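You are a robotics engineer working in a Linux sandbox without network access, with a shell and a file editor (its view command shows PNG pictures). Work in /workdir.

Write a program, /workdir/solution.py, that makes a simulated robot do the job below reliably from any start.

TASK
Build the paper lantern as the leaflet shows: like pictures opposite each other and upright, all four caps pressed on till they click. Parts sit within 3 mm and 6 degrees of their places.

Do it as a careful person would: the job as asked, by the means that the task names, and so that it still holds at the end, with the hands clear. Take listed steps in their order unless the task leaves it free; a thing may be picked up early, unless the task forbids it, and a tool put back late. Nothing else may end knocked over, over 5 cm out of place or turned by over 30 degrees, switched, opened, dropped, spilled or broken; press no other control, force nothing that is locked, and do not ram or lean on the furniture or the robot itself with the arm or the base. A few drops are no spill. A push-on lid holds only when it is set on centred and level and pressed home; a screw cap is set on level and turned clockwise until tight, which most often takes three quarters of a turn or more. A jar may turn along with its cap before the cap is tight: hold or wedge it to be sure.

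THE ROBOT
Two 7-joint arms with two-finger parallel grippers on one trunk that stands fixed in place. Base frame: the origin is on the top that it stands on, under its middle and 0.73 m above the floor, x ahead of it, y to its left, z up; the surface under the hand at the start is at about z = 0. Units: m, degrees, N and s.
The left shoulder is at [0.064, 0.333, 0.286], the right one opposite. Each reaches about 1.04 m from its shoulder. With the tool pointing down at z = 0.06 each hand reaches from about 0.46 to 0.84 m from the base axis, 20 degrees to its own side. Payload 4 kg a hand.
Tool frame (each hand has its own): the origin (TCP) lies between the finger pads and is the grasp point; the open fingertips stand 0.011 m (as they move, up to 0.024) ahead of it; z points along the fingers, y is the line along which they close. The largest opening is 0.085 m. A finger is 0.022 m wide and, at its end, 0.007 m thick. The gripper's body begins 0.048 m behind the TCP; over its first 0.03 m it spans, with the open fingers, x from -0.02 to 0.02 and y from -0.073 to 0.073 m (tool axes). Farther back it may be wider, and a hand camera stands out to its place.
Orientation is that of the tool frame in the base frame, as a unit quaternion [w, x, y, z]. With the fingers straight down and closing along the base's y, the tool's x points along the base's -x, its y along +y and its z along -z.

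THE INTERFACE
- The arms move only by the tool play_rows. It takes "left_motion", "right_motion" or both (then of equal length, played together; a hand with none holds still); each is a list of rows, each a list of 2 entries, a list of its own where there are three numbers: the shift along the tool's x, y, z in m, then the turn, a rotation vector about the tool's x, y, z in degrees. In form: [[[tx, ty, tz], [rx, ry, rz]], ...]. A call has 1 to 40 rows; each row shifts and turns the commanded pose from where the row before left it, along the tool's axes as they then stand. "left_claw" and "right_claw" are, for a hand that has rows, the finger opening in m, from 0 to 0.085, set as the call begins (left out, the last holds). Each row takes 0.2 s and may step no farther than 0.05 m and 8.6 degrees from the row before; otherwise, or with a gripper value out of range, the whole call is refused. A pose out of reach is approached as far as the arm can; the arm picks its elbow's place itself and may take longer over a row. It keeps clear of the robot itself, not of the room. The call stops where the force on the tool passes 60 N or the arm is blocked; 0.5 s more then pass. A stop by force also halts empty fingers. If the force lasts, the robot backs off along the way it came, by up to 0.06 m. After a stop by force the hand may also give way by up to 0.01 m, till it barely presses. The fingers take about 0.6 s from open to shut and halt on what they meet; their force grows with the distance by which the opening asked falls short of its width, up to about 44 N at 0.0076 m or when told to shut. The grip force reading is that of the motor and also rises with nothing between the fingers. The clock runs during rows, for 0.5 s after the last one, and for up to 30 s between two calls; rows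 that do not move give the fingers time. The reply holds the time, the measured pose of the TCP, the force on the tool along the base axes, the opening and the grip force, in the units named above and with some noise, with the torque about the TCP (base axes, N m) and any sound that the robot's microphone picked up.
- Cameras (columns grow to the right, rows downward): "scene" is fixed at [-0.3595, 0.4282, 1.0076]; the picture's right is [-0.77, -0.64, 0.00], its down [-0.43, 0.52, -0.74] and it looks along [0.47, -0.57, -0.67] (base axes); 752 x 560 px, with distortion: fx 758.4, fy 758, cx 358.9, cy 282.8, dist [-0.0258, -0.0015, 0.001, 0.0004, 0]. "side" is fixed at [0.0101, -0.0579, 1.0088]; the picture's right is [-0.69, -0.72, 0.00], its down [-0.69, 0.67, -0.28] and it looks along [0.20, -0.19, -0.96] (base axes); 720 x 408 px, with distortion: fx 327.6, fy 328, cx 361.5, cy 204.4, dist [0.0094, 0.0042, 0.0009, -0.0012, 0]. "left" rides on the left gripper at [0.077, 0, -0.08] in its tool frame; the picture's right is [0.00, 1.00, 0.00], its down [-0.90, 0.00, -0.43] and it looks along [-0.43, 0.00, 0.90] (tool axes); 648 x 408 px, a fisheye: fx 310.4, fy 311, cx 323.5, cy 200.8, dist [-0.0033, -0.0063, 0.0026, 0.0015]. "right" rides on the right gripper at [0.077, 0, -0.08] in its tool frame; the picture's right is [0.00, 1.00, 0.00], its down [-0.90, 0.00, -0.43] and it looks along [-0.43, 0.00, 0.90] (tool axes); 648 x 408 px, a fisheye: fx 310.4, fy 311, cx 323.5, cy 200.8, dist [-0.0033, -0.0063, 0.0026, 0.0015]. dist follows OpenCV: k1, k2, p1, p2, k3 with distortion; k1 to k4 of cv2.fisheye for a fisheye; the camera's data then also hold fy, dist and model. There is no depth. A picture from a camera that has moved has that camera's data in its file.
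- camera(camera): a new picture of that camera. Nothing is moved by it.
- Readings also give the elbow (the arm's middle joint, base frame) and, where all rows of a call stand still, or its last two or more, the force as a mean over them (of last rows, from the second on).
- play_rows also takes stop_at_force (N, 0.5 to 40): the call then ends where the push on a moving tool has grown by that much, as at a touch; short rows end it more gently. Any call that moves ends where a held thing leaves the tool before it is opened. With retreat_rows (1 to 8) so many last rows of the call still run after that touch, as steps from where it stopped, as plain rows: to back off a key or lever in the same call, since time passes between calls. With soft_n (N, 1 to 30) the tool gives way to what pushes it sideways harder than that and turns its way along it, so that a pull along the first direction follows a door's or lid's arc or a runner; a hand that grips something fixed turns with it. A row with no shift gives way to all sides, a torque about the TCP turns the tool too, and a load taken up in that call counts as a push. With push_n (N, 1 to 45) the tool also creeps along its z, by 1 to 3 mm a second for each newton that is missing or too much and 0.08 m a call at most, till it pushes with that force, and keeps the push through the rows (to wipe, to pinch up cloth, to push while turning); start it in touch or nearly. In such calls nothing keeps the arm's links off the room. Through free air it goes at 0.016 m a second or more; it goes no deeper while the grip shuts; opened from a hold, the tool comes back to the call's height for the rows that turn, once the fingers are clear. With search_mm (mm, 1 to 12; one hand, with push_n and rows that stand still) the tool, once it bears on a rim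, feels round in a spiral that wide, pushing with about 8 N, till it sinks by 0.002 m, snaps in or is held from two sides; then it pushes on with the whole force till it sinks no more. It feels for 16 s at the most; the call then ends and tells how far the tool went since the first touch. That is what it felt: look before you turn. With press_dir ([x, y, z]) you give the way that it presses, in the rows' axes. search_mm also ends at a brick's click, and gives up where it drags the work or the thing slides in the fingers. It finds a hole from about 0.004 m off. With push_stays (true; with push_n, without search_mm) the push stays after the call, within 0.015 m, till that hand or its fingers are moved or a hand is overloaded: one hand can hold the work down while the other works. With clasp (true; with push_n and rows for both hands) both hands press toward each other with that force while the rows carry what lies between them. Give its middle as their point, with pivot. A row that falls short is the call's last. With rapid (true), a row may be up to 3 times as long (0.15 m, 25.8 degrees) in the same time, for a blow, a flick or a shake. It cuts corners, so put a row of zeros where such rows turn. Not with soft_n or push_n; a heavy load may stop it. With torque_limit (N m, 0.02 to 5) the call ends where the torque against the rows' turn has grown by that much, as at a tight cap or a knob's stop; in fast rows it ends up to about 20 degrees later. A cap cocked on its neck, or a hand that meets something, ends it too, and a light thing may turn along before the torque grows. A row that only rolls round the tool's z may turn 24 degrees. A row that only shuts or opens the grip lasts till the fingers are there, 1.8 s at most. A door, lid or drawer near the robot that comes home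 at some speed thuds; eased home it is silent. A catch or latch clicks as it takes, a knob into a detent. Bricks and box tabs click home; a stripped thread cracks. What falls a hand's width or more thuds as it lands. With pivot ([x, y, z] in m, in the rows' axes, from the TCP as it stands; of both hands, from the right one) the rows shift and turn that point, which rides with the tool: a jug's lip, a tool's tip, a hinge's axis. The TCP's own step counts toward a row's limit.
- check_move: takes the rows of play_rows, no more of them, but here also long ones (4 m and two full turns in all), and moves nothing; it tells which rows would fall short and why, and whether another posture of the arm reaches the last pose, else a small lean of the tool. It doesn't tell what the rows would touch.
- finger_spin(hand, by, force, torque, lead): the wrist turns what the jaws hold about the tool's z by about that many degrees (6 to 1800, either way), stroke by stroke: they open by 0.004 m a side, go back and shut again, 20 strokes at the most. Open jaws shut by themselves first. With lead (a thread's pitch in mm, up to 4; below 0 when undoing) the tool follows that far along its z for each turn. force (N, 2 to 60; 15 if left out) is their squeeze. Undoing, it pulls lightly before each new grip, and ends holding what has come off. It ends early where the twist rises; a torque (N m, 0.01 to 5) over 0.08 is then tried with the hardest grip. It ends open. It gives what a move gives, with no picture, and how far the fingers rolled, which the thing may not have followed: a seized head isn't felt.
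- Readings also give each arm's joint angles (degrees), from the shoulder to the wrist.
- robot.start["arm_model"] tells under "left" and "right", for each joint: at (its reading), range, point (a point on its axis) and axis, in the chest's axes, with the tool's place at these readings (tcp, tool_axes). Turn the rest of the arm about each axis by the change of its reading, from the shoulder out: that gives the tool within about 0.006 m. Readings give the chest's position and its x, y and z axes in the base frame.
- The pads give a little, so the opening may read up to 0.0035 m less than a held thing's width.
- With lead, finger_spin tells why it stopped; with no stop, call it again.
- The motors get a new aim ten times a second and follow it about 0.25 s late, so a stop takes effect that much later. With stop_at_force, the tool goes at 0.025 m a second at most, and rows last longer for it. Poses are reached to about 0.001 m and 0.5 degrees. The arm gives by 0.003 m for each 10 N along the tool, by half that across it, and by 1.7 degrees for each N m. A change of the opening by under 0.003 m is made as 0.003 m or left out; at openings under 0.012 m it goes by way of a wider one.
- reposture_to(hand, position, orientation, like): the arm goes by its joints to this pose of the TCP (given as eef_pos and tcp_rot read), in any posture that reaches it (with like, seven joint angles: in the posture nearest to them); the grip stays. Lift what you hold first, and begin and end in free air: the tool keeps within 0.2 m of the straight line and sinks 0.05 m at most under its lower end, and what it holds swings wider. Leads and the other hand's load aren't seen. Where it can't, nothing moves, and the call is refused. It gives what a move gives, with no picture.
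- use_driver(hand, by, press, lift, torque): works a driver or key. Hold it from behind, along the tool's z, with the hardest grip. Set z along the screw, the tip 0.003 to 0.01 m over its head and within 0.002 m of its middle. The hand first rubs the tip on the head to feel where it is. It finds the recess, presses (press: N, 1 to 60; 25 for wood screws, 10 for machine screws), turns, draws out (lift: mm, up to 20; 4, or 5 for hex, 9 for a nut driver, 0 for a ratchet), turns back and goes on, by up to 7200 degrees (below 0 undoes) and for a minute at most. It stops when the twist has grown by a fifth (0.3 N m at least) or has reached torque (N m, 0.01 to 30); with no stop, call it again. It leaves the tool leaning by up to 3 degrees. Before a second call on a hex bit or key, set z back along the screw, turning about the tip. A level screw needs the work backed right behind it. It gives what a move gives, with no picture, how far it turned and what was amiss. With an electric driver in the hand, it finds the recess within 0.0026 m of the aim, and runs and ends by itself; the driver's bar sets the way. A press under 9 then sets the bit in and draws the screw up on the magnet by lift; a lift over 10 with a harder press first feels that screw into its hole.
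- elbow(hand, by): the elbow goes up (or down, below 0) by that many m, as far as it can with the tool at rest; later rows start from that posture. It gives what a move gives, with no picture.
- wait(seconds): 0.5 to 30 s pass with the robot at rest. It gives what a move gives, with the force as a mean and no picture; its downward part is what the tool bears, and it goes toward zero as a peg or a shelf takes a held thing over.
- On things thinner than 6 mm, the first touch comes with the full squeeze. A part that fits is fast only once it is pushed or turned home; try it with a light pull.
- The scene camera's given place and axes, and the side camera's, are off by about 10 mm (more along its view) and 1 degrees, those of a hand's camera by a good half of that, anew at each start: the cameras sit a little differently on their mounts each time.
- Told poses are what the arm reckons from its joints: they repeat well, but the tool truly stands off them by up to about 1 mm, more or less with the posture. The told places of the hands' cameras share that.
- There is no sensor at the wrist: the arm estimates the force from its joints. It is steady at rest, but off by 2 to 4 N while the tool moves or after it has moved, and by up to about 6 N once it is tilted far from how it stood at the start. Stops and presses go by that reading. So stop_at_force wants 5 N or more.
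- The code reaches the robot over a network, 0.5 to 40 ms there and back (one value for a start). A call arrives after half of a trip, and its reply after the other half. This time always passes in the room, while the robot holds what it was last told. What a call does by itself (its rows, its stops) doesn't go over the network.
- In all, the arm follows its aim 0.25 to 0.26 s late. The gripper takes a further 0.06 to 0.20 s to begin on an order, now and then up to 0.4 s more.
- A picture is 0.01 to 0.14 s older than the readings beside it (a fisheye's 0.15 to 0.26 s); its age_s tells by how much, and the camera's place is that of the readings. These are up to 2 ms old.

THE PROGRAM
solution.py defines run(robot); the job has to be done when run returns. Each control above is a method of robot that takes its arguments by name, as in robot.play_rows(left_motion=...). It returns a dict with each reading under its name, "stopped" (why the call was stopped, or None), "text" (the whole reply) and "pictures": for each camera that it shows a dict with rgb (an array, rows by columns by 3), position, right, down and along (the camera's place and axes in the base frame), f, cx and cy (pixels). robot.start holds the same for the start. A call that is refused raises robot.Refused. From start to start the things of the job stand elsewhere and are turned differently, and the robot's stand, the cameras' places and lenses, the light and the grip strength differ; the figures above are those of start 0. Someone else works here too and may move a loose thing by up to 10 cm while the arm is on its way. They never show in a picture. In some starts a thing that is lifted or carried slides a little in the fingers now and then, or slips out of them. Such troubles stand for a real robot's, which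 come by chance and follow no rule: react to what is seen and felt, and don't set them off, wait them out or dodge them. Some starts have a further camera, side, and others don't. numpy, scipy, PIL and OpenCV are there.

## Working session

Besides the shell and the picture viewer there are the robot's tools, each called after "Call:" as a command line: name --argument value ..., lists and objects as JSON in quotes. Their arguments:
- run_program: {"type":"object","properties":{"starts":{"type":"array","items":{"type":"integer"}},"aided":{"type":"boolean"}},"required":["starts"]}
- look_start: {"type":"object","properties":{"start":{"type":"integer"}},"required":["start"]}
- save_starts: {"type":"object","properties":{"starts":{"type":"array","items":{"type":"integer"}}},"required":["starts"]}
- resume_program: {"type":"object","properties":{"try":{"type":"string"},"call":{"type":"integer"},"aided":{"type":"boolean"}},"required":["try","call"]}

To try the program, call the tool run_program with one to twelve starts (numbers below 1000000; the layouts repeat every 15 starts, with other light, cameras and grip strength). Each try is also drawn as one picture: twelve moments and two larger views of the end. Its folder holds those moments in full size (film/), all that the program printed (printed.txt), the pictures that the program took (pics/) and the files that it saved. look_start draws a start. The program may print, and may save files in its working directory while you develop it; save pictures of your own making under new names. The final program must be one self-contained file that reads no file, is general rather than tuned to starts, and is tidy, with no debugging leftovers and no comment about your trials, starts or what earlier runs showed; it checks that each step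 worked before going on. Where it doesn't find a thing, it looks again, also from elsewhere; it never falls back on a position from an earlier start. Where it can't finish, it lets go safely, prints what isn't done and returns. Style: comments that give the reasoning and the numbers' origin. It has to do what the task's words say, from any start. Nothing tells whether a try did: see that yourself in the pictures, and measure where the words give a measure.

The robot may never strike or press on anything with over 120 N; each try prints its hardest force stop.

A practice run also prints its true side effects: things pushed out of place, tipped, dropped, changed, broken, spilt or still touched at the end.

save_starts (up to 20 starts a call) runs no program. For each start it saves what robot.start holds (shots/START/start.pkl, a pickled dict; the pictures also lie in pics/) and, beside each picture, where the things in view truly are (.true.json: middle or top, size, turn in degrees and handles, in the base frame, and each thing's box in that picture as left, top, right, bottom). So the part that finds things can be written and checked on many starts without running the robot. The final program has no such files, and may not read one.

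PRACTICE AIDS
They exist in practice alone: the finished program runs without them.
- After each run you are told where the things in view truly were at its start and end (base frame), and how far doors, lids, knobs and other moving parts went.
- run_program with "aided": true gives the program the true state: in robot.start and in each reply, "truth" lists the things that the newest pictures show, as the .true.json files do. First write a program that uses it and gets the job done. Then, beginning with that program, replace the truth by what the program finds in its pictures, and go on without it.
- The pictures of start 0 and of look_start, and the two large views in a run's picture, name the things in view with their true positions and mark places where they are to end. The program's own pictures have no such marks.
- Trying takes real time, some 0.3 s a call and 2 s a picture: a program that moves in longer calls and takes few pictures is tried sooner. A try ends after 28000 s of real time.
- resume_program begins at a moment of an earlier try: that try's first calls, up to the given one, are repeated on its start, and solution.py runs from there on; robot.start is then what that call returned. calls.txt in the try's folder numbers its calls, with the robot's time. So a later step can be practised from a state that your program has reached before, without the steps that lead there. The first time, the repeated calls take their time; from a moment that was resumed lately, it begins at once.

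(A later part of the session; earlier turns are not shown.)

```bash
cd /workdir && cat src/40_plans.py src/50_hands.py
```

```text
# -------------------------------------------------------------------------------- choosing a grip

class Handling:
    """How one kind of part is held and put in."""

    def __init__(self, width, spots, others, yaws, standoff, sag, push, twins, rests):
        self.width = width          # between the pads
        self.spots = spots          # where the middle of the pads' last 22 mm may lie
        self.others = others        # more such spots, best first, for a part that has strayed
        self.yaws = yaws            # directions in which the fingers may close on it
        self.standoff = standoff    # the hand looks from so far behind the grip, clear of the part
        self.sag = sag              # so far it can slide down in the fingers and still be held
        self.hover = sag + 0.010    # it is lifted so far over what held it, and waits so far over its seat
        self.push = push            # the force that tells that it goes no farther into its seat
        self.twins = [turn('z', yaw) for yaw in twins]      # turns that leave it the same
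        self.rests = rests          # attitudes in which it may be set down on the table


def on_axis(*heights):
    return [shift(z=height) for height in heights]


def on_bars(*offsets):
    return [turn('z', yaw) @ shift(x, 0.061, 0.006) for x in offsets for yaw in QUARTERS]


ROUND = range(0, 360, 30)
STANDING, LYING = np.eye(4), turn('x', 90)
DROPPED = shift(z=0.009)    # leaning fingers may reach below a cap, which is then let go from up to this high
HANDLING = {
    'candle': Handling(0.040, on_axis(0.034), on_axis(0.044, 0.022), ROUND,
                       0.075, 0.018, 8, ROUND, [STANDING, LYING]),
    'post': Handling(0.020, on_axis(0.123), on_axis(0.085, 0.105, 0.065, 0.136, 0.045, 0.026), QUARTERS,
                     0.080, 0.028, 12, [0], [LYING]),
    'panel': Handling(0.005, [shift(x, 0, 0.110) for x in (0, -0.015, 0.015)],
                      [shift(x, 0, z) for z in (0.114, 0.08) for x in (-0.036, 0.036)], (0, 180),
                      0.075, 0.028, 12, (0, 180), []),
    'crown': Handling(0.030, on_bars(0, -0.012, 0.012), on_bars(-0.026, 0.026), (0, 180),
                      0.075, 0.008, 12, QUARTERS, [STANDING]),
    'cap': Handling(0.022, on_axis(0.008), [], ROUND, 0.055, 0.008, 8, ROUND, [DROPPED, DROPPED @ LYING]),
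}
STEEPEST = 70       # a hand that leans more sees too little of the seat, and its wrist comes near the table


def twins_of(part):
    """Turns that leave a part the same; a round one may have any yaw."""
    return turn('z', np.arange(0, 360, 2)) if part.solids[0].round else HANDLING[part.kind].twins


def opening_for(thing):
    """A part that has fallen often lies close to something, so the fingers go down closer to it."""
    return HANDLING[thing.kind].width + (0.009 if thing.strayed else 0.022)


def grips(thing):
    """Tool poses in the thing's frame that grip it as it lies, and how awkward each is.

    The hand may lean about the line that the fingers close along; that keeps the pads flat on the
    part and brings places near the arm's foot or far from it within reach.
    """
    handling, found, costs = HANDLING[thing.kind], [], []
    pad = fingertips(handling.width) - 0.011
    corners = [(x, y, pad + 0.011) for x in (-0.011, 0.011) for y in (-handling.width / 2, handling.width / 2)]
    spots, yaws = [(spot, 0, 0) for spot in handling.spots], handling.yaws
    if thing.strayed:       # it may lie in a tight place, so it gets more choice
        spots += [(spot, 0, 10 + 3 * rank) for rank, spot in enumerate(handling.others)]
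        if thing.solids[0].round:
            spots, yaws = spots + [(handling.spots[0], aside, 15) for aside in (-0.005, 0.005)], range(0, 360, 10)
    rest = shift(z=-thing.lowest) @ thing.pose if thing.kind == 'cap' else thing.laid_flat(thing.pose)
    for (spot, aside, cost), yaw, lean in itertools.product(spots, yaws, range(-180, 180, 15)):
        tool = rest @ spot @ turn('z', yaw) @ DOWN @ turn('y', lean) @ shift(aside, 0, -pad)
        rise = max(0, 0.002 - carry(tool, corners)[:, 2].min())         # fingertips stay off what it rests on
        grip = inverse(rest) @ shift(z=rise) @ tool
        tool = thing.pose @ grip
        if lean_of(tool) < STEEPEST and abs(tool[2, 1]) < 0.85 and rise < 0.0125:
            found.append(grip)
            costs.append(cost + lean_of(tool) + 600 * abs((inverse(spot) @ shift())[0, 3]))
    return np.array(found).reshape(-1, 4, 4), np.array(costs)


def held_balls(thing, grip):
    """A held thing, also as it would hang had it slid, as balls of no size in the tool frame.

    grip is the tool's pose in the thing's frame.
    """
    skin = thing.skin()
    points = carry(inverse(grip), np.vstack([skin, skin[skin[:, 2] < 0.015] - (0, 0, HANDLING[thing.kind].sag)]))
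    return np.c_[points, np.zeros(len(points))]


def way_in(tool, handling, rise):
    """The straight moves at a grip or a release: backed off, there, and risen with the part."""
    return np.stack([tool @ shift(z=-handling.standoff), tool @ shift(z=-handling.standoff / 2), tool,
                     shift(z=rise / 2) @ tool, shift(z=rise) @ tool], -3)


def lift_height(thing):
    """How far a thing has to go straight up to come free of what it stands in."""
    return HANDLING[thing.kind].hover + (0.01 if thing.seat is None else thing.seat.entry)


class Move:
    """One way to bring a thing to a seat: grip is the tool's pose in the thing's frame, twin the
    turn by which the thing ends up in its seat."""

    def __init__(self, hand, thing, grip, seat, twin, cost):
        self.hand, self.thing, self.grip, self.seat, self.twin, self.cost = hand, thing, grip, seat, twin, cost

    @property
    def goal(self):
        return self.seat.pose @ self.twin

    @property
    def landing(self):
        """Where the thing comes to rest when it is let go."""
        return self.goal if self.seat.host else self.thing.laid_flat(self.goal)

    def path(self):
        """The free path of the tool from over the thing to over its seat, or None."""
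        room, handling = self.hand.room([self.thing], planning=True), HANDLING[self.thing.kind]
        ends = [shift(z=lift_height(self.thing)) @ self.thing.pose,
                shift(z=self.seat.entry + handling.hover) @ self.goal]
        balls = np.vstack([hand_balls(handling.width), held_balls(self.thing, self.grip)])
        return room.route(*room.arm.solve(np.array(ends) @ self.grip), balls, self.thing)


def usable_grips(hand, room, thing):
    """The grips that a hand can take, their costs and their joint angles. room must not hold the thing."""
    handling = HANDLING[thing.kind]
    if hand.held is thing:
        return hand.grip[None], np.zeros(1), room.arm.solve(way_in(hand.tool[None], handling, 0)[:, 2:])
    balls = hand_balls(opening_for(thing))
    held, costs = grips(thing)
    picks = way_in(thing.pose @ held, handling, lift_height(thing))
    itself = gaps_to([thing], carry(picks[:, :3], balls[:, :3]), balls[:, 3]).min((1, 2)) > 0.001
    good = itself & room.allows(picks, balls, 0.001).all(1)
    return held[good], costs[good], room.arm.solve(picks[good])


def moves_to(hand, room, thing, usable, seat):
    """The moves by which one hand may bring a thing to a seat, best first.

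    Both ends are tested here, the path between them is not.
    """
    handling, arm = HANDLING[thing.kind], room.arm
    held, costs, picks = usable
    tools = (seat.pose @ np.array(handling.twins))[:, None] @ held
    ends = way_in(tools, handling, seat.entry + handling.hover)
    q = arm.solve(ends)
    slack = np.minimum(arm.slack(q).min(-1), arm.slack(picks).min(-1)) * (lean_of(tools) < STEEPEST)
    travel = np.abs(q[..., -1, :] - picks[:, -1]) @ (0.03, 0, 0, 0, 0.05, 0, 0.04)
    costs = costs + lean_of(tools) + travel + 1.5 * np.maximum(0, 12 - slack)
    order = [np.unravel_index(i, costs.shape) for i in np.argsort(costs, axis=None) if slack.flat[i] > 0]
    balls = hand_balls(handling.width + 0.014)
    for first in range(0, len(order), 20):
        batch = order[first:first + 20]
        for at, clear in zip(batch, room.allows(np.array([ends[at] for at in batch]), balls, 0.001).all(1)):
            if clear and not hand.avoids(tools[at]) and not hand.avoids(thing.pose @ held[at[1]]):
                yield Move(hand, thing, held[at[1]], seat, handling.twins[at[0]], costs[at])


def offers_for(hands, thing, seats):
    """For each seat, the moves by which any hand may bring a thing there, best first."""
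    able = [hand for hand in hands if hand.held is thing] or hands
    rooms = [hand.room([thing], planning=True) for hand in able]
    usable = [usable_grips(hand, room, thing) for hand, room in zip(able, rooms)]
    for seat in seats:
        moves = [moves_to(hand, room, thing, held, seat) for hand, room, held in zip(able, rooms, usable)]
        yield heapq.merge(*moves, key=lambda move: move.cost)


def roundabout(legs):
    """How much longer a path is than one straight up and straight across."""
    places = place_of(np.vstack(legs))
    across = places[-1] - places[0]
    return length(np.diff(places, axis=0)).sum() - length(across[:2]) - abs(across[2])


def best_move(hands, things, seats, patience=12):
    """The move to make next, when any of the things may go to any of the seats; or None.

    All things are paired with seats at once, so that the last ones are still within one arm's
    reach. The hardest pair goes first, while there is most room round the seats. A long way round
    counts against a move, as a part is at risk for as long as it is carried.
    """
    offers = {(row, column): moves for row, thing in enumerate(things)
              for column, moves in enumerate(offers_for(hands, thing, seats))}
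    pools, free = {pair: list(itertools.islice(moves, 1)) for pair, moves in offers.items()}, []
    for _ in range(patience):
        best = {pair: min(pool, key=lambda move: move.cost) for pair, pool in pools.items() if pool}
        costs = np.full((len(things), len(seats)), 1000.0)
        for pair, move in best.items():
            costs[pair] = move.cost
        pairs = [pair for pair in zip(*linear_sum_assignment(costs ** 2)) if pair in best]
        if not pairs:
            break
        pair = max(pairs, key=lambda pair: costs[pair])
        move = best[pair]
        if move in free:
            return move
        if (legs := move.path()) is None:
            pools[pair].remove(move)
        else:
            free.append(move)
            move.cost += 200 * max(0, roundabout(legs) - 0.1)
        pools[pair] += itertools.islice(offers[pair], 1)
    return min(free, key=lambda move: move.cost, default=None)


def pushes_for(hands, thing, table):
    """The pushes over the table that would bring a thing to where it can be gripped, best first."""
    rooms, body, found = [hand.room([thing], planning=True) for hand in hands], carry(thing.pose, thing.core()), []
    least = min(0, gaps_to(rooms[0].things, body, 0, table=False).min()) - 0.002      # it may slide along a wall
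    for heading, distance in itertools.product(range(0, 360, 15), (0.04, 0.08)):
        push = distance * turn('z', heading)[:3, 0]
        there = Thing(thing.kind, shift(*push) @ thing.pose)
        swept = body + np.linspace(0, push, 6)[:, None]
        inside = table.solids[0].half - np.abs(carry(inverse(table.pose), [there.middle])[0])
        if inside[:2].min() > 0.04 and gaps_to(rooms[0].things, swept, 0, table=False).min() > least:
            choice = sum(len(usable_grips(hand, room, there)[0]) for hand, room in zip(hands, rooms))
            found += [(np.log1p(choice) - 15 * distance, push)] * (choice > 0)
    return [push for _, push in sorted(found, key=lambda entry: -entry[0])]


def ways_to_push(hand, thing, push):
    """Stacks of tool poses in which the shut fingertips come down behind a thing, push it and rise; best first."""
    ahead, balls, body = unit(push), hand_balls(0), carry(thing.pose, thing.skin(0.008))
    leans, bearings, rolls = np.array([(lean, bearing, roll) for lean in (0, 15, 30, 45, 60)
                                       for bearing in (ROUND if lean else [0]) for roll in ROUND]).T
    tools = turn('z', bearings) @ turn('y', leans) @ turn('z', rolls) @ DOWN @ shift(z=-fingertips(0))
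    centres, radii = carry(tools, balls[:, :3]), balls[:, 3]
    lift = thing.lowest + 0.003 - (centres[..., 2] - radii).min(1)
    touching = centres[..., 2] - radii + lift[:, None] < body[:, 2].max()
    back = np.where(touching, centres @ ahead + radii, -1).max(1) - ((body - thing.middle) @ ahead).min() + 0.005
    tools[:, :3, 3] += thing.middle * (1, 1, 0) - back[:, None] * ahead + lift[:, None] * (0, 0, 1)
    stops = np.array([shift(*(share * (push + 0.005 * ahead) + (0, 0, up))) for share, up in
                      ((0, 0.05), (0, 0), (0.33, 0), (0.67, 0), (1, 0), (1, 0.05))])
    ways = (stops @ tools[:, None])[np.argsort(leans - 30 * np.abs(tools[:, :3, 1] @ ahead))]      # flat side ahead
    return ways[hand.room([thing], planning=True).allows(ways, balls, 0.001).all(1)]
# ----------------------------------------------------------------------------------------- moving

STILL = [[0, 0, 0], [0, 0, 0]]
FULLY_OPEN = 0.085
CAMERA = (0.077, 0, -0.08)      # in the tool frame


def spaced(poses, pace, twist=8.0):
    """Poses along a path, evenly spaced at no more than pace and twist, without its start."""
    steps = np.array([step_between(a, b) for a, b in zip(poses, poses[1:])])
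    effort = np.maximum(length(steps[:, :3]) / pace, np.degrees(length(steps[:, 3:])) / twist) + 1e-9
    marks = np.r_[0, np.cumsum(effort)]
    at = np.interp(np.linspace(0, marks[-1], int(marks[-1]) + 2)[1:], marks, np.arange(len(marks)))
    whole = np.minimum(at.astype(int), len(steps) - 1)
    return [poses[i] @ nudge(steps[i] * share) for i, share in zip(whole, at - whole)]


def rows_through(poses):
    steps = [step_between(a, b) for a, b in zip(poses, poses[1:])]
    return [[step[:3].tolist(), np.degrees(step[3:]).tolist()] for step in steps]


class Hand:
    """One arm with its gripper and camera."""

    def __init__(self, cell, side):
        self.cell, self.side = cell, side
        self.arm = Arm(cell.robot.start['arm_model'][side], np.array(cell.robot.start['chest position']))
        self.outward = np.sign(self.arm.foot[1])
        self.mount, self.doubt = np.eye(4), 0.008       # the camera's error, and what may be left of it
        self.held = self.grip = None                    # the thing in the fingers, the tool's pose in its frame
        self.gripped = None                             # the opening at which the fingers shut on it
        self.barred = []                                # tool poses that the arm has failed to take

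    def reading(self, name):
        return self.cell.readings[f'{self.side}_{name}']

    @property
    def tool(self):
        pose = shift(*self.reading('eef_pos'))
        pose[:3, :3] = Rotation.from_quat(np.roll(self.reading('tcp_rot'), -1)).as_matrix()
        return pose

    @property
    def joints(self):
        return np.array(self.reading('joint angles')) * self.arm.signs

    @property
    def other(self):
        return next(hand for hand in self.cell.hands if hand is not self)

    def avoids(self, tool):
        return any(near(tool, barred, 0.008, 12) for barred in self.barred)

    def raised(self, swing, roll=0.0):
        """A posture with the fingers 0.45 m up, well over the leaflet, the tallest thing."""
        return np.array([swing, 5, 0, 75, 0, 100, roll], float)

    @property
    def parked(self):
        return self.raised(75 * self.outward)

    def room(self, without=(), planning=False):
        """This arm's surroundings; for planning ahead, the other arm counts as parked."""
        things = [thing for thing in self.cell.things if thing is not self.held and thing not in without]
        other = self.other.parked if planning else self.other.joints
        return Room(self.arm, [*things, *self.cell.fences.values(), *self.cell.border], self.other.arm, other)

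    def tool_balls(self, opening=None):
        """The hand with what it holds, its fingers both as they stand and at another opening."""
        balls = [hand_balls(gap) for gap in (self.reading('opening'), opening) if gap is not None]
        return np.vstack(balls + ([] if self.held is None else [held_balls(self.held, self.grip)]))

    def balls(self):
        """The whole arm as it stands."""
        own = hand_balls(self.reading('opening'))
        points, radii = self.arm.balls(self.joints, own)
        points[:len(own)] = carry(self.tool, own[:, :3])
        column = np.c_[np.linspace(self.arm.foot, self.arm.shoulder, 9), np.full(9, 0.048)]
        return np.vstack([np.c_[points, radii], column])

    def look(self):
        picture = self.cell.robot.camera(camera=self.side)['pictures'][self.side]
        mast = [np.c_[np.linspace(a, b, 30), np.full(30, radius)] for a, b, radius in Room.MAST]
        return View(picture, self, np.vstack([self.balls(), self.other.balls(), *mast]))

    # -------------------------------------------------------------------------------- rows

    def command(self, control, **arguments):
        """Makes a call that moves this hand and tells whether it was stopped. A held thing has to be there still."""
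        stopped = self.cell.call(control, **arguments)['stopped'] or ''
        if self.held is not None:
            self.held.pose = self.tool @ inverse(self.grip)
            if 'left the tool' in stopped or not self.holds(self.held):
                thing, self.held = self.held, None
                self.cell.lose(thing)
                raise Trouble(f'the {thing.kind} slipped out of the {self.side} hand')
        return bool(stopped)

    def play(self, rows, opening=None, **guards):
        """Plays rows and tells whether they were stopped."""
        claw = {} if opening is None else {f'{self.side}_claw': float(np.clip(opening, 0, FULLY_OPEN))}
        return any(self.command('play_rows', **{f'{self.side}_motion': rows[first:first + 40]}, **claw, **guards)
                   for first in range(0, len(rows), 40))

    def holds(self, thing):
        """The pads give by up to 3.5 mm, and the motor must be pressing."""
        width = HANDLING[thing.kind].width
        return max(0.0008, width - 0.005) < self.reading('opening') < width + 0.004 and self.reading('grasp_force') > 6

    def set_fingers(self, opening):
        self.play([STILL] * 2, opening)

    def grasp(self, thing, grip):
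        """Shuts the fingers on a thing, which then sits midway between them."""
        self.play([STILL] * 4, 0)
        if not self.holds(thing):
            raise Trouble(f'the fingers did not get hold of the {thing.kind}')
        self.held, self.grip, self.gripped, thing.seat = thing, grip, self.reading('opening'), None

    def straight(self, target, pace=0.03):
        if self.play(rows_through([self.tool, *spaced([self.tool, target], pace)])):
            raise Trouble(f'the {self.side} hand was stopped: {self.cell.readings["stopped"]}')

    def settle(self, target):
        """Goes to a pose close by, and takes out what the joints' friction leaves over."""
        for _ in range(4):
            if not near(self.tool, target, 0.00035, 0.25):
                self.straight(target, 0.015)
        if not near(self.tool, target, 0.002, 1.5):
            raise OutOfReach(f'the {self.side} hand does not come to its place')

    def feel(self, target, force):
        """Goes toward a pose slowly, and tells whether it was stopped by a touch."""
        return self.play(rows_through([self.tool, *spaced([self.tool, target], 0.005)]), stop_at_force=force)

    def creep(self, target, force):
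        """Goes down in steps of 1.5 mm, and tells whether it met something.

        The force is read at rest, where it is good to 1 N, so this feels a far lighter touch.
        """
        forces = []
        for row in rows_through([self.tool, *spaced([self.tool, target], 0.0015)]):
            self.play([row, STILL, STILL])
            forces.append(self.reading('contact_force')[2])
            if forces[-1] - np.median(forces) > force:
                return True
        return False

    def can_follow(self, poses):
        """Asks the robot whether it can take the tool through these poses from where it is."""
        poses = [self.tool, *poses]
        reply = self.cell.robot.check_move(**{f'{self.side}_motion': rows_through(poses)})
        return 'every row is in reach' in reply['text']

    # -------------------------------------------------------------------------------- paths

    def posture(self):
        """The elbow-up posture for the tool's present pose, its roll counted as the wrist stands."""
        q = self.arm.solve(self.tool)
        q[6] = self.joints[6] + wrap(q[6] - self.joints[6])
        return q

    def lift_elbow(self):
        """In rows the arm may let its elbow sink to one side, where the paths leave no room for it."""
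        if self.reading('elbow')[2] < self.arm.chain(self.posture())[0][2] - 0.025:
            self.command('elbow', hand=self.side, by=0.4)

    def travel(self, target, opening=None):
        """Takes the tool to a pose along a free path; the fingers open or shut on the way."""
        self.lift_elbow()
        legs = self.room().route(self.posture(), self.arm.solve(target), self.tool_balls(opening), self.held)
        if legs is None or self.avoids(target):
            raise OutOfReach(f'no free path for the {self.side} hand')
        legs[0][0], legs[-1][-1] = self.tool, target
        if not self.can_follow(thinned(np.vstack(legs))):
            raise OutOfReach(f'the {self.side} arm cannot follow its path')
        # The motors lag, so the tool rests for a row between legs rather than cut the corner.
        pace = 0.045 if self.held is None else 0.03
        rows = [row for leg in legs for row in rows_through([leg[0], *spaced(leg, pace)]) + [STILL]]
        # Within 14 rows the elbow sinks by about 0.15 m at most, which leaves it over the leaflet.
        for stretch in np.array_split(np.array(rows, float), -(-len(rows) // 14)):
            if self.play(stretch.tolist(), opening):
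                break
            self.lift_elbow()
        if self.cell.readings['stopped'] or not near(self.tool, target, 0.012, 6):
            self.barred.append(target)
            self.cell.doubted = place_of(self.tool)
            raise Trouble(f'the {self.side} hand did not arrive: {self.cell.readings["stopped"]}')

    def reposture(self, q):
        """Goes by the joints to a raised posture; this undoes the drift of the elbow in rows.

        The tool may leave the straight line by 0.2 m only, so a long swing is made in parts.
        """
        self.rise()
        start = self.raised(*self.posture()[[0, 6]])
        for stop in np.linspace(start, q, int(abs(q[0] - start[0]) // 75) + 2)[1:]:
            tool = self.arm.chain(stop)[2]
            self.command('reposture_to', hand=self.side, position=place_of(tool).tolist(),
                         orientation=np.roll(Rotation.from_matrix(tool[:3, :3]).as_quat(), 1).tolist(),
                         like=(stop * self.arm.signs).tolist())

    def rise(self):
        """Takes the hand up to where it may move by its joints, as that can sink by 0.05 m."""
        if carry(self.tool, self.tool_balls()[:, :3])[:, 2].min() > 0.33 and lean_of(self.tool) < 35:
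            return
        q = self.posture()
        for swing, roll in itertools.product((0, -25, 25), (q[6], 0.7 * q[6])):
            try:
                return self.travel(self.arm.chain(self.raised(np.clip(q[0] + swing, -150, 150), roll))[2])
            except OutOfReach:
                continue
        self.straight(shift(z=max(0.03, 0.37 - self.tool[2, 3])) @ self.tool)

    def park(self):
        if np.abs(self.joints - self.parked).max() > 10:
            try:
                self.reposture(self.parked)
            except OutOfReach:
                self.travel(self.arm.chain(self.parked)[2])

    def go(self, target, opening=None):
        """Takes the tool to a pose, by way of a fresh posture if the present one does not serve."""
        self.other.park()
        if self.held is not None or abs(self.joints[2]) < 45:
            try:
                return self.travel(target, opening)
            except OutOfReach:
                pass
        q = self.arm.solve(target)
        self.reposture(self.raised(np.clip(q[0] * self.outward, -70, 150) * self.outward, q[6]))
        self.travel(target, opening)

    def aim_at(self, target, distance, opening, slant=0.0, bearing=0.0, roll=None):
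        """Aims the fingers at a point and tells whether the hand got there. They point straight down
        as nearly as the arm can, or else the camera looks from slant degrees toward bearing.
        """
        grid = np.array([(s, b, r, d) for s in (0, 12, 24, 36, 48) for b in (ROUND if s else [0])
                         for r in ROUND for d in (distance, 1.4 * distance)], float)
        back = np.tile(np.eye(4), (len(grid), 1, 1))
        back[:, 2, 3] = -grid[:, 3]
        poses = shift(*target) @ turn('z', grid[:, 1]) @ turn('y', grid[:, 0]) @ turn('z', grid[:, 2]) @ DOWN @ back
        q = self.arm.solve(poses)
        wished = (turn('z', bearing) @ turn('y', slant))[:3, 2]
        sight = unit(carry(poses, [CAMERA if slant else (0, 0, 0)])[:, 0] - target)
        costs = np.degrees(np.arccos(np.clip(sight @ wished, -1, 1))) + 0.15 * grid[:, 0] + 12 * (grid[:, 3] > distance)
        costs += 0.03 * np.abs(q[:, 6] - self.joints[6]) if roll is None else 0.4 * np.abs(q[:, 6] - roll)
        costs += np.maximum(0, 10 - self.arm.slack(q))
        poses = poses[np.argsort(costs)]
        for pose in poses[self.room(planning=True).allows(poses, self.tool_balls(opening), 0.02)][:6]:
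            try:
                self.go(pose, opening)
                return True
            except OutOfReach:
                continue
        return False

    def view_of(self, target, distance, slant=0.0, bearing=0.0, roll=None):
        """A picture of a point, or None."""
        if self.aim_at(target, distance, FULLY_OPEN if self.held is None else None, slant, bearing, roll):
            return self.steady_look()
        return None

    def steady_look(self):
        """A picture is up to 0.26 s older than its pose, so the arm first comes to rest."""
        self.play([STILL])
        return self.look()


def thinned(poses, count=30):
    """No more than count poses of a path, its end among them."""
    return list(poses[np.unique(np.linspace(0, len(poses) - 1, count + 1).round().astype(int))[1:]])
```

```bash
cd /workdir && cat src/70_job.py
```

```text
# --------------------------------------------------------------------------------------- building

# The leaflet's steps: the kind of part, its picture, and which of the base's seats for that kind it takes.
STEPS = [('candle', None, [0]), ('post', None, [0, 1, 2, 3]), ('panel', 'toadstool', [0, 2]), ('panel', 'fir', [1, 3]),
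         ('crown', None, [0]), ('cap', None, [0, 1, 2, 3])]
# How a part may be off between the pads, which leave it free in their own plane only.
IN_HAND = (0.0007, 0.0003, 0.001, 0.3, 1.2, 0)
TURNED = (0.001, 0.0003, 0.0005, 0.3, 4, 0)         # its height is known by touch
SLID = (0.004, 0.0003, 0.006, 0.3, 6, 0)
# Where a part is tried in turn, along the tool's x and y. The second try is set on the rim on purpose: that
# tells how far the part has slid. The camera judges x less well, as it looks at the part from that side.
RETRIES = [(0, 0), (0, 0.007), (0, 0), (0.0015, 0), (-0.0015, 0), (0, 0.0012), (0, -0.0012), (0.003, 0), (-0.003, 0)]
PATIENCE = 30       # mishaps after which the job is given up


class Builder:
    def __init__(self, cell):
        self.cell, self.base = cell, cell.base
        self.clicked = []           # caps that were heard to click
        self.silent = []            # caps, once for each press that gave no click
        self.move = None            # the move under way
        self.aim = None             # the tool pose that it is making for
        self.refused_by = []        # hosts that the part in hand would not go into
        self.misses = 0             # how often in a row a part seemed to be out of its place
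        self.missed = []            # parts in the lantern, once for each time that they were gone for in vain

    def build(self):
        for _ in range(PATIENCE):
            try:
                self.recover()
                while self.undone():
                    self.advance()
                return self.check_lantern()
            except Trouble as trouble:
                print('Going on after this:', trouble)
                self.note(trouble)
        raise Stuck('too many things went wrong')

    def undone(self):
        """The steps that are not done, each as a name, its loose parts and its free seats."""
        taken, steps = [thing.seat for thing in self.cell.things], []
        for kind, picture, numbers in STEPS:
            seats = [self.base.seats[kind][number] for number in numbers]
            parts = [part for part in self.cell.all(kind) if part.picture == picture]
            placed = [part for part in parts if part.seat in seats]
            if kind == 'cap' and (unpressed := [cap for cap in placed if not cap.built_in]):
                steps.append(('press the caps', unpressed, []))
            if len(placed) < len(seats):
                steps.append((' '.join(filter(None, ('put in', str(len(seats) - len(placed)), picture, kind))),
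                              [part for part in parts if part not in placed],
                              [seat for seat in seats if seat not in taken]))
        return steps

    def advance(self):
        _, parts, seats = self.undone()[0]
        if not parts:
            raise Stuck('a part is missing')
        if not seats:
            return self.press(parts[0])
        for part in self.cell.family(self.base)[1:]:
            part.built_in |= part.kind != 'cap' and part.seat in self.base.seats[part.kind]
        move = self.move = self.choose(parts, seats)
        if move.hand.held is None:
            self.fetch(move)
        self.deliver(move)
        self.move = None
        self.check_part(move)

    # ------------------------------------------------------------------------------ choosing

    def choose(self, parts, seats):
        """The next move. A part that has strayed or sits askew comes first, as it may be in the way of the rest."""
        cell = self.cell
        held = [[hand.held] for hand in cell.hands if hand.held is not None]
        first = [part for part in parts if part.host is self.base or part.strayed]
        for some in held or [[part] for part in first] + [[part for part in parts if part not in first]]:
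            if some and some[0].host is self.base and self.missed.count(some[0]) > 2:
                self.leave(some[0], seats)
            if some and (move := self.plan(some, seats, some[0] in parts)):
                return move
        part = (held or [first or parts])[0][0]
        if self.refused_by or any(hand.barred for hand in cell.hands):
            for failures in (self.refused_by, *(hand.barred for hand in cell.hands)):
                failures.clear()
            raise Trouble(f'every way with the {part.kind} has failed once')
        if part.host is self.base:
            self.leave(part, seats)
        if not part.strayed:
            part.strayed = True
            raise Trouble(f'none of the usual grips serves for the {part.kind}')
        if part.host is None and not held and self.shove(part):
            cell.lose(part)
            raise Trouble(f'the {part.kind} lay awkwardly and had to be pushed aside')
        raise Stuck(f'neither arm can bring the {part.kind} to its place')

    def leave(self, part, seats):
        """Gives up on a part that seems askew in the lantern; the last check tells whether it really is."""
        part.seat = min(seats, key=lambda seat: length(place_of(seat.pose) - part.place))
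        raise Trouble(f'the {part.kind} cannot be gripped again and stays as it is')

    def plan(self, parts, seats, wanted):
        """A move straight into the lantern if there is one, else to where the part can be gripped anew."""
        move = best_move(self.cell.hands, parts, seats) if wanted and self.base not in self.refused_by else None
        for further in (1, 2) if wanted else (0,):
            move = move or next(filter(None, (self.way_down(part, seats, further) for part in parts)), None)
        return move

    def way_down(self, part, seats=(), further=0, upright=False):
        """The best move that sets a part down outside the lantern, or None.

        If further is given, so many more moves at most have to bring it on to one of the seats. A
        post that lies awkwardly needs two: it is laid where it can be stood up in its rack.
        """
        spare = [seat for seat in self.cell.spare_seats(part) if seat.host not in self.refused_by
                 and (seat.pose[2, 2] > 0.9 or not upright)]
        moves = filter(None, (next(moves, None) for moves in offers_for(self.cell.hands, part, spare)))
        moves = sorted(moves, key=lambda move: move.cost + 90 * (move.goal[2, 2] < 0.9)
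                       + 150 * length(place_of(move.goal) - part.place))
        return next((move for move in moves
                     if (not further or self.leads_on(move, seats, further)) and move.path() is not None), None)

    def leads_on(self, move, seats, further):
        """Whether a part could go on to one of the seats from where a move leaves it."""
        cell, things, there = self.cell, self.cell.things, Thing(move.thing.kind, move.landing, move.seat)
        cell.things, there.strayed = [there if thing is move.thing else thing for thing in things], move.thing.strayed
        onward = (self.way_down(there, seats, further - 1, upright=True) if further > 1
                  else best_move(cell.hands, [there], seats))
        cell.things = things
        return onward is not None

    # ----------------------------------------------------------------------------- one part

    def shove(self, part):
        """Pushes a part to where the hands have more room, and tells whether there was a way to do so."""
        for push, hand in itertools.product(pushes_for(self.cell.hands, part, self.cell.table), self.cell.hands):
            for over, behind, *_, end, risen in ways_to_push(hand, part, push)[:4]:
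                try:
                    hand.go(over, 0)
                except OutOfReach:
                    continue
                if hand.can_follow([behind, end, risen]):
                    self.cell.doubted = part.place
                    if not hand.feel(behind, 8):
                        hand.feel(end, 10)
                    hand.straight(shift(z=0.05) @ hand.tool, 0.015)
                    return True
        return False

    def fetch(self, move):
        cell, hand, thing, handling = self.cell, move.hand, move.thing, HANDLING[move.thing.kind]
        self.aim = thing.pose @ move.grip
        hand.go(self.aim @ shift(z=-handling.standoff), opening_for(thing))
        views, group = [hand.steady_look()], cell.family(thing.host or thing)
        score = best_fit(views, group, cell.things, [(group[0].pose, STEADY, 5), (group[0].pose, FLAT, 12)])
        if thing.host:
            ways = [(thing.pose, PLAY.get(thing.kind, SNUG), 5)]
            score = min(score, best_fit(views, [thing], cell.things, ways, thing.pose) + 0.15)
        # A poor picture must not outweigh a second look for ever.
        if score < 0.5 / (1 + 0.5 * self.misses) and filling(views, group, cell.things)[1] > SPECK:
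            self.misses += 1
            if thing.strayed and thing.host is None:        # it may lie in another attitude than was thought
                cell.lose(thing)
            raise Trouble(f'the {thing.kind} is not where it was')
        self.misses, self.aim = 0, thing.pose @ move.grip
        pick, rise = self.aim, lift_height(thing)
        if not hand.can_follow([pick, shift(z=rise) @ pick]):
            raise OutOfReach(f'the {hand.side} arm cannot take the {thing.kind} that way')
        path = move.path()
        if path is None or not hand.can_follow([pick, *thinned(np.vstack(path)), move.goal @ move.grip]):
            self.aim = move.goal @ move.grip
            raise OutOfReach(f'the {hand.side} arm cannot bring the {thing.kind} to its place that way')
        hand.settle(pick @ shift(z=-handling.standoff + 0.015))
        if hand.feel(pick, 8):
            hand.barred.append(pick)
            raise Trouble(f'the fingers met something on their way to the {thing.kind}')
        hand.settle(pick)
        hand.grasp(thing, move.grip)
        hand.straight(shift(z=rise) @ hand.tool, 0.015)
        self.look_at_held(hand)

    def look_at_held(self, hand, host=None, touched=False):
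        """Corrects how the held part sits in the fingers and, in the same picture, where its host stands.

        The camera sees the plane of the pads edge-on, so a slide and a turn look much alike. They
        are told apart only once the part has touched down, and given a free rein only then, or
        when the picture does not fit at all.
        """
        cell, thing, views = self.cell, hand.held, [hand.steady_look()]
        pads = hand.tool @ shift(z=0.011)
        frame = pads @ turn('y', np.degrees(np.arctan2(pads[2, 0], pads[2, 2])))
        turns = pads @ turn('y', (-5, 5, -12, 12, -25, 25, -45, 45)) @ inverse(pads)
        if touched:
            ways = [(slide @ thing.pose, TURNED, 12) for slide in (np.eye(4), *turns[:4])]
        else:
            ways = [(thing.pose, IN_HAND, 6)]
            ways += [(slide @ thing.pose, SLID, 12) for slide in (*turns[2:], shift(z=-0.005), shift(z=-0.014))]
        best_fit(views, [thing], cell.things, ways[:1] if thing.kind == 'cap' else ways, frame,
                 *((0.05, 0.9) if touched else (0.25, 0.5)))
        hand.grip = inverse(thing.pose) @ hand.tool
        if host is not None:
            ways = [(host.pose, (0.001, 0.001, 0, 0, 0, 0.5), 6), (host.pose, FLAT, 12)]
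            group = cell.family(host)
            if filling(views, group, cell.things)[1] > SPECK and best_fit(
                    views, group, cell.things, ways, bonus=0.25) < 0.35 / (1 + self.misses):
                self.misses += 1
                raise Trouble(f'the {host.kind} is not where it was')

    def deliver(self, move):
        hand, thing, handling = move.hand, move.thing, HANDLING[move.thing.kind]
        self.aim, clicks = move.goal @ hand.grip, self.cell.clicks
        self.check_hold(move)
        hand.go(shift(z=move.seat.entry + handling.hover) @ self.aim)
        self.check_hold(move)
        self.put_in(move)
        hand.held, thing.pose, thing.seat = None, move.landing, move.seat
        self.refused_by, self.misses = [], 0
        hand.set_fingers(handling.width + 0.014)
        hand.straight(hand.tool @ shift(z=-handling.standoff), 0.02)
        if thing.kind == 'cap' and thing.host is self.base and self.cell.clicks > clicks:
            self.clicked.append(thing)

    def check_hold(self, move):
        """Fingers that have closed further hold a cap by its dome, where it tilts: it has to be gripped anew."""
        if move.thing.kind == 'cap' and move.seat.host and move.hand.reading('opening') < move.hand.gripped - 0.0008:
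            self.refused_by.append(move.seat.host)
            raise Trouble('the cap has slid in the fingers')

    def put_in(self, move):
        """Lowers the held part into its seat until it touches. One that stops early is lifted and tried again.

        A cap is let go just above the bead of its pin, and pressed afterwards. A panel that catches by
        one corner turns in the fingers from about 6 N on and would prise the posts apart, so it creeps in.
        """
        hand, thing, seat, handling = move.hand, move.thing, move.seat, HANDLING[move.thing.kind]
        end = 0.003 if thing.kind == 'cap' and seat.host is self.base else (move.landing - move.goal)[2, 3] - 0.004
        for attempt, offset in enumerate(RETRIES):
            if attempt != 1:
                self.look_at_held(hand, seat.host, attempt > 1)
            home = shift(*hand.tool[:2, :2] @ offset) @ move.goal @ hand.grip
            hand.settle(shift(z=seat.entry + handling.hover) @ home)
            stopped = handling.sag > 0.01 and hand.feel(shift(z=seat.entry + 0.011) @ home, 8)
            if not stopped:
                hand.settle(shift(z=seat.entry + 0.011) @ home)
                stopped = thing.kind == 'panel' and hand.creep(shift(z=seat.entry - 0.007) @ home, 3 + 0.5 * attempt)
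            if not stopped:
                hand.feel(shift(z=end) @ home, handling.push)
            height = thing.place[2] - move.goal[2, 3]
            if seat.host is None or height < min(0.7 * seat.entry, handling.hover):
                return
            if height > seat.entry - 0.005:         # it stands on the rim, which tells how far it has slid
                end -= max(0, height - seat.entry) * (end < 0)
                thing.pose = shift(z=seat.entry - height) @ thing.pose
                hand.grip, height = inverse(thing.pose) @ hand.tool, seat.entry
            hand.straight(shift(z=seat.entry + handling.hover - height) @ hand.tool, 0.015)
        self.refused_by.append(seat.host)
        raise Trouble(f'the {thing.kind} does not go into the {seat.host.kind}')

    def press(self, cap):
        """Presses a cap home with the shut fingertips: in a grip it would ride up between the pads.

        A cap clicks at 14 to 21 N and sinks by 1.3 mm as it does. The arm gives about 0.6 mm for each newton.
        """
        cell, top = self.cell, cap.place + (0, 0, CAP_HEIGHT)
        hands = sorted(cell.hands, key=lambda hand: length(place_of(hand.tool) - top))
        hand = next((hand for hand in hands if hand.aim_at(top, fingertips(0) + 0.025, 0)), None)
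        if hand is None:
            raise Stuck('neither arm can press a cap')
        tool = hand.tool
        edge = np.clip(-0.05 * tool[2, :2], -0.007, 0.007)      # a leaning hand presses with its lower edge
        tool[:3, 3] = top - tool[:3, :3] @ (*edge, fingertips(0))
        hand.play([STILL] * 3, 0)
        hand.settle(shift(z=0.016) @ tool)
        clicks, sunk = cell.clicks, 0
        hand.feel(shift(z=0.005) @ tool, 8)
        hand.play([STILL] * 3)
        at_rest = hand.reading('contact_force')[2]
        while sunk < 0.04 and hand.tool[2, 3] > tool[2, 3] - 0.006:
            aim = tool.copy()
            aim[2, 3], sunk = hand.tool[2, 3] - 0.003, sunk + 0.003
            hand.play(rows_through([hand.tool, aim]) + [STILL] * 2)
            if cell.clicks > clicks and cap not in self.clicked:
                self.clicked.append(cap)
            if hand.reading('contact_force')[2] - at_rest > (24 if cap in self.clicked else 38):
                break
        bare = hand.tool[2, 3] < tool[2, 3] - 0.006
        hand.straight(shift(z=sunk + 0.03) @ hand.tool, 0.015)
        self.silent += [cap] * (cap not in self.clicked)
        cap.built_in = cap in self.clicked or self.silent.count(cap) > 2
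        if not cap.built_in:
            cell.doubted = cap.place
            if bare:
                cell.lose(cap)
            raise Trouble('the fingers met no cap' if bare else 'a cap did not click')

    # ------------------------------------------------------------------------------- checks

    def check_part(self, move):
        """Looks at a part that was let go, from above and from its outer side."""
        cell, thing, views = self.cell, move.thing, [move.hand.steady_look()]
        cell.doubted = thing.place
        if thing.kind == 'cap' and thing.host is None:      # let go from over the table, it may roll or tip
            cell.lose(thing)
            return cell.review(thing.place)
        if thing.host is self.base:
            x, y, _ = thing.middle - self.base.place
            outward = np.degrees(np.arctan2(y, x)) if np.hypot(x, y) > 0.02 else 180
            views += filter(None, [move.hand.view_of(thing.middle, 0.15, 45, outward)])
        checked = [thing.host] * (thing.host is not None) + [thing] * (thing not in self.clicked)
        if not all(cell.verify(views, each) for each in checked):
            raise Trouble(f'the {thing.kind} is not where it was put')
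        if move.seat.host is self.base and thing.seat is not move.seat:
            raise Trouble(f'the {thing.kind} does not sit right')
        cell.doubted = None

    def check_lantern(self):
        """Looks at the finished lantern from two corners, and gives what is amiss."""
        cell = self.cell
        views = cell.look_round(self.base.place + (0, 0, 0.1), 0.17, yaw_of(self.base.pose) + np.array([45, 225]), 55)
        amiss = ['a cap was not heard to click' for cap in cell.all('cap') if cap not in self.clicked]
        for part in cell.family(self.base):
            filled, pixels = filling(views, [part], cell.things)
            if pixels > SPECK and filled < 0.4 and part.kind != 'candle':     # the candle stands in the shade
                amiss.append(f'a {part.kind} does not show in its place')
            if part.host is self.base and not stands_in(part, part.seat):
                amiss.append(f'a {part.kind} sits askew')
            if part.kind == 'panel' and picture_on(views, part, cell.things) not in (None, part.picture):
                amiss.append(f'the picture opposite a {part.picture} is not the same')
        return amiss

    # ------------------------------------------------------------------------------ mishaps

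    def note(self, trouble):
        """Learns from a move that failed: a pose is not tried again, or its place is looked at."""
        if self.move is not None and isinstance(trouble, OutOfReach):
            self.move.hand.barred.append(self.aim)
        elif self.move is not None:
            self.cell.doubted = self.move.thing.middle
            self.missed += [self.move.thing] * (self.move.thing.host is self.base)

    def recover(self):
        """Takes the hand out of the work the way that it came in, and brings the model up to date."""
        cell, move, self.move = self.cell, self.move, None
        if move is not None:
            hand, handling = move.hand, HANDLING[move.thing.kind]
            if hand.held is None:
                hand.set_fingers(max(hand.reading('opening'), handling.width + 0.014))
            ways_out = [hand.tool @ shift(z=-0.06)] * (hand.held is None) + [shift(z=0.03) @ hand.tool]
            free = hand.room().allows(np.array(ways_out), hand.tool_balls(), 0)
            if free.any():
                hand.straight(ways_out[free.argmax()], 0.015)
        if cell.doubted is not None or cell.lost:
            cell.review(cell.lost[0][0].place if cell.doubted is None else cell.doubted)

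    def put_away(self):
        """Sets down what is still in a hand: in a spare place, or else wherever it touches first."""
        for hand in self.cell.hands:
            try:
                self.refused_by = []
                if hand.held is not None and (move := self.way_down(hand.held)):
                    self.deliver(move)
            except Trouble as trouble:
                print('While setting a part down:', trouble)
            if hand.held is not None:
                hand.held = None
                hand.feel(shift(z=-hand.tool[2, 3]) @ hand.tool, 8)
                hand.set_fingers(hand.reading('opening') + 0.014)
                hand.straight(hand.tool @ shift(z=-0.06))


def run(robot):
    cell, builder = Cell(robot), None
    try:
        cell.survey()
        cell.inspect('post')
        cell.inspect('panel')
        builder = Builder(cell)
        amiss = builder.build()
        print('Not done: ' + ', '.join(amiss) if amiss else 'The lantern is built.')
    except (Trouble, Stuck) as reason:
        print('Cannot finish:', reason)
        print('Not done:', ', '.join(step[0] for step in builder.undone()) if builder else 'all steps')
    try:
        if builder:
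            builder.put_away()
        for hand in cell.hands:
            hand.park()
    except Trouble as trouble:
        print('The hands could not be taken clear:', trouble)
```

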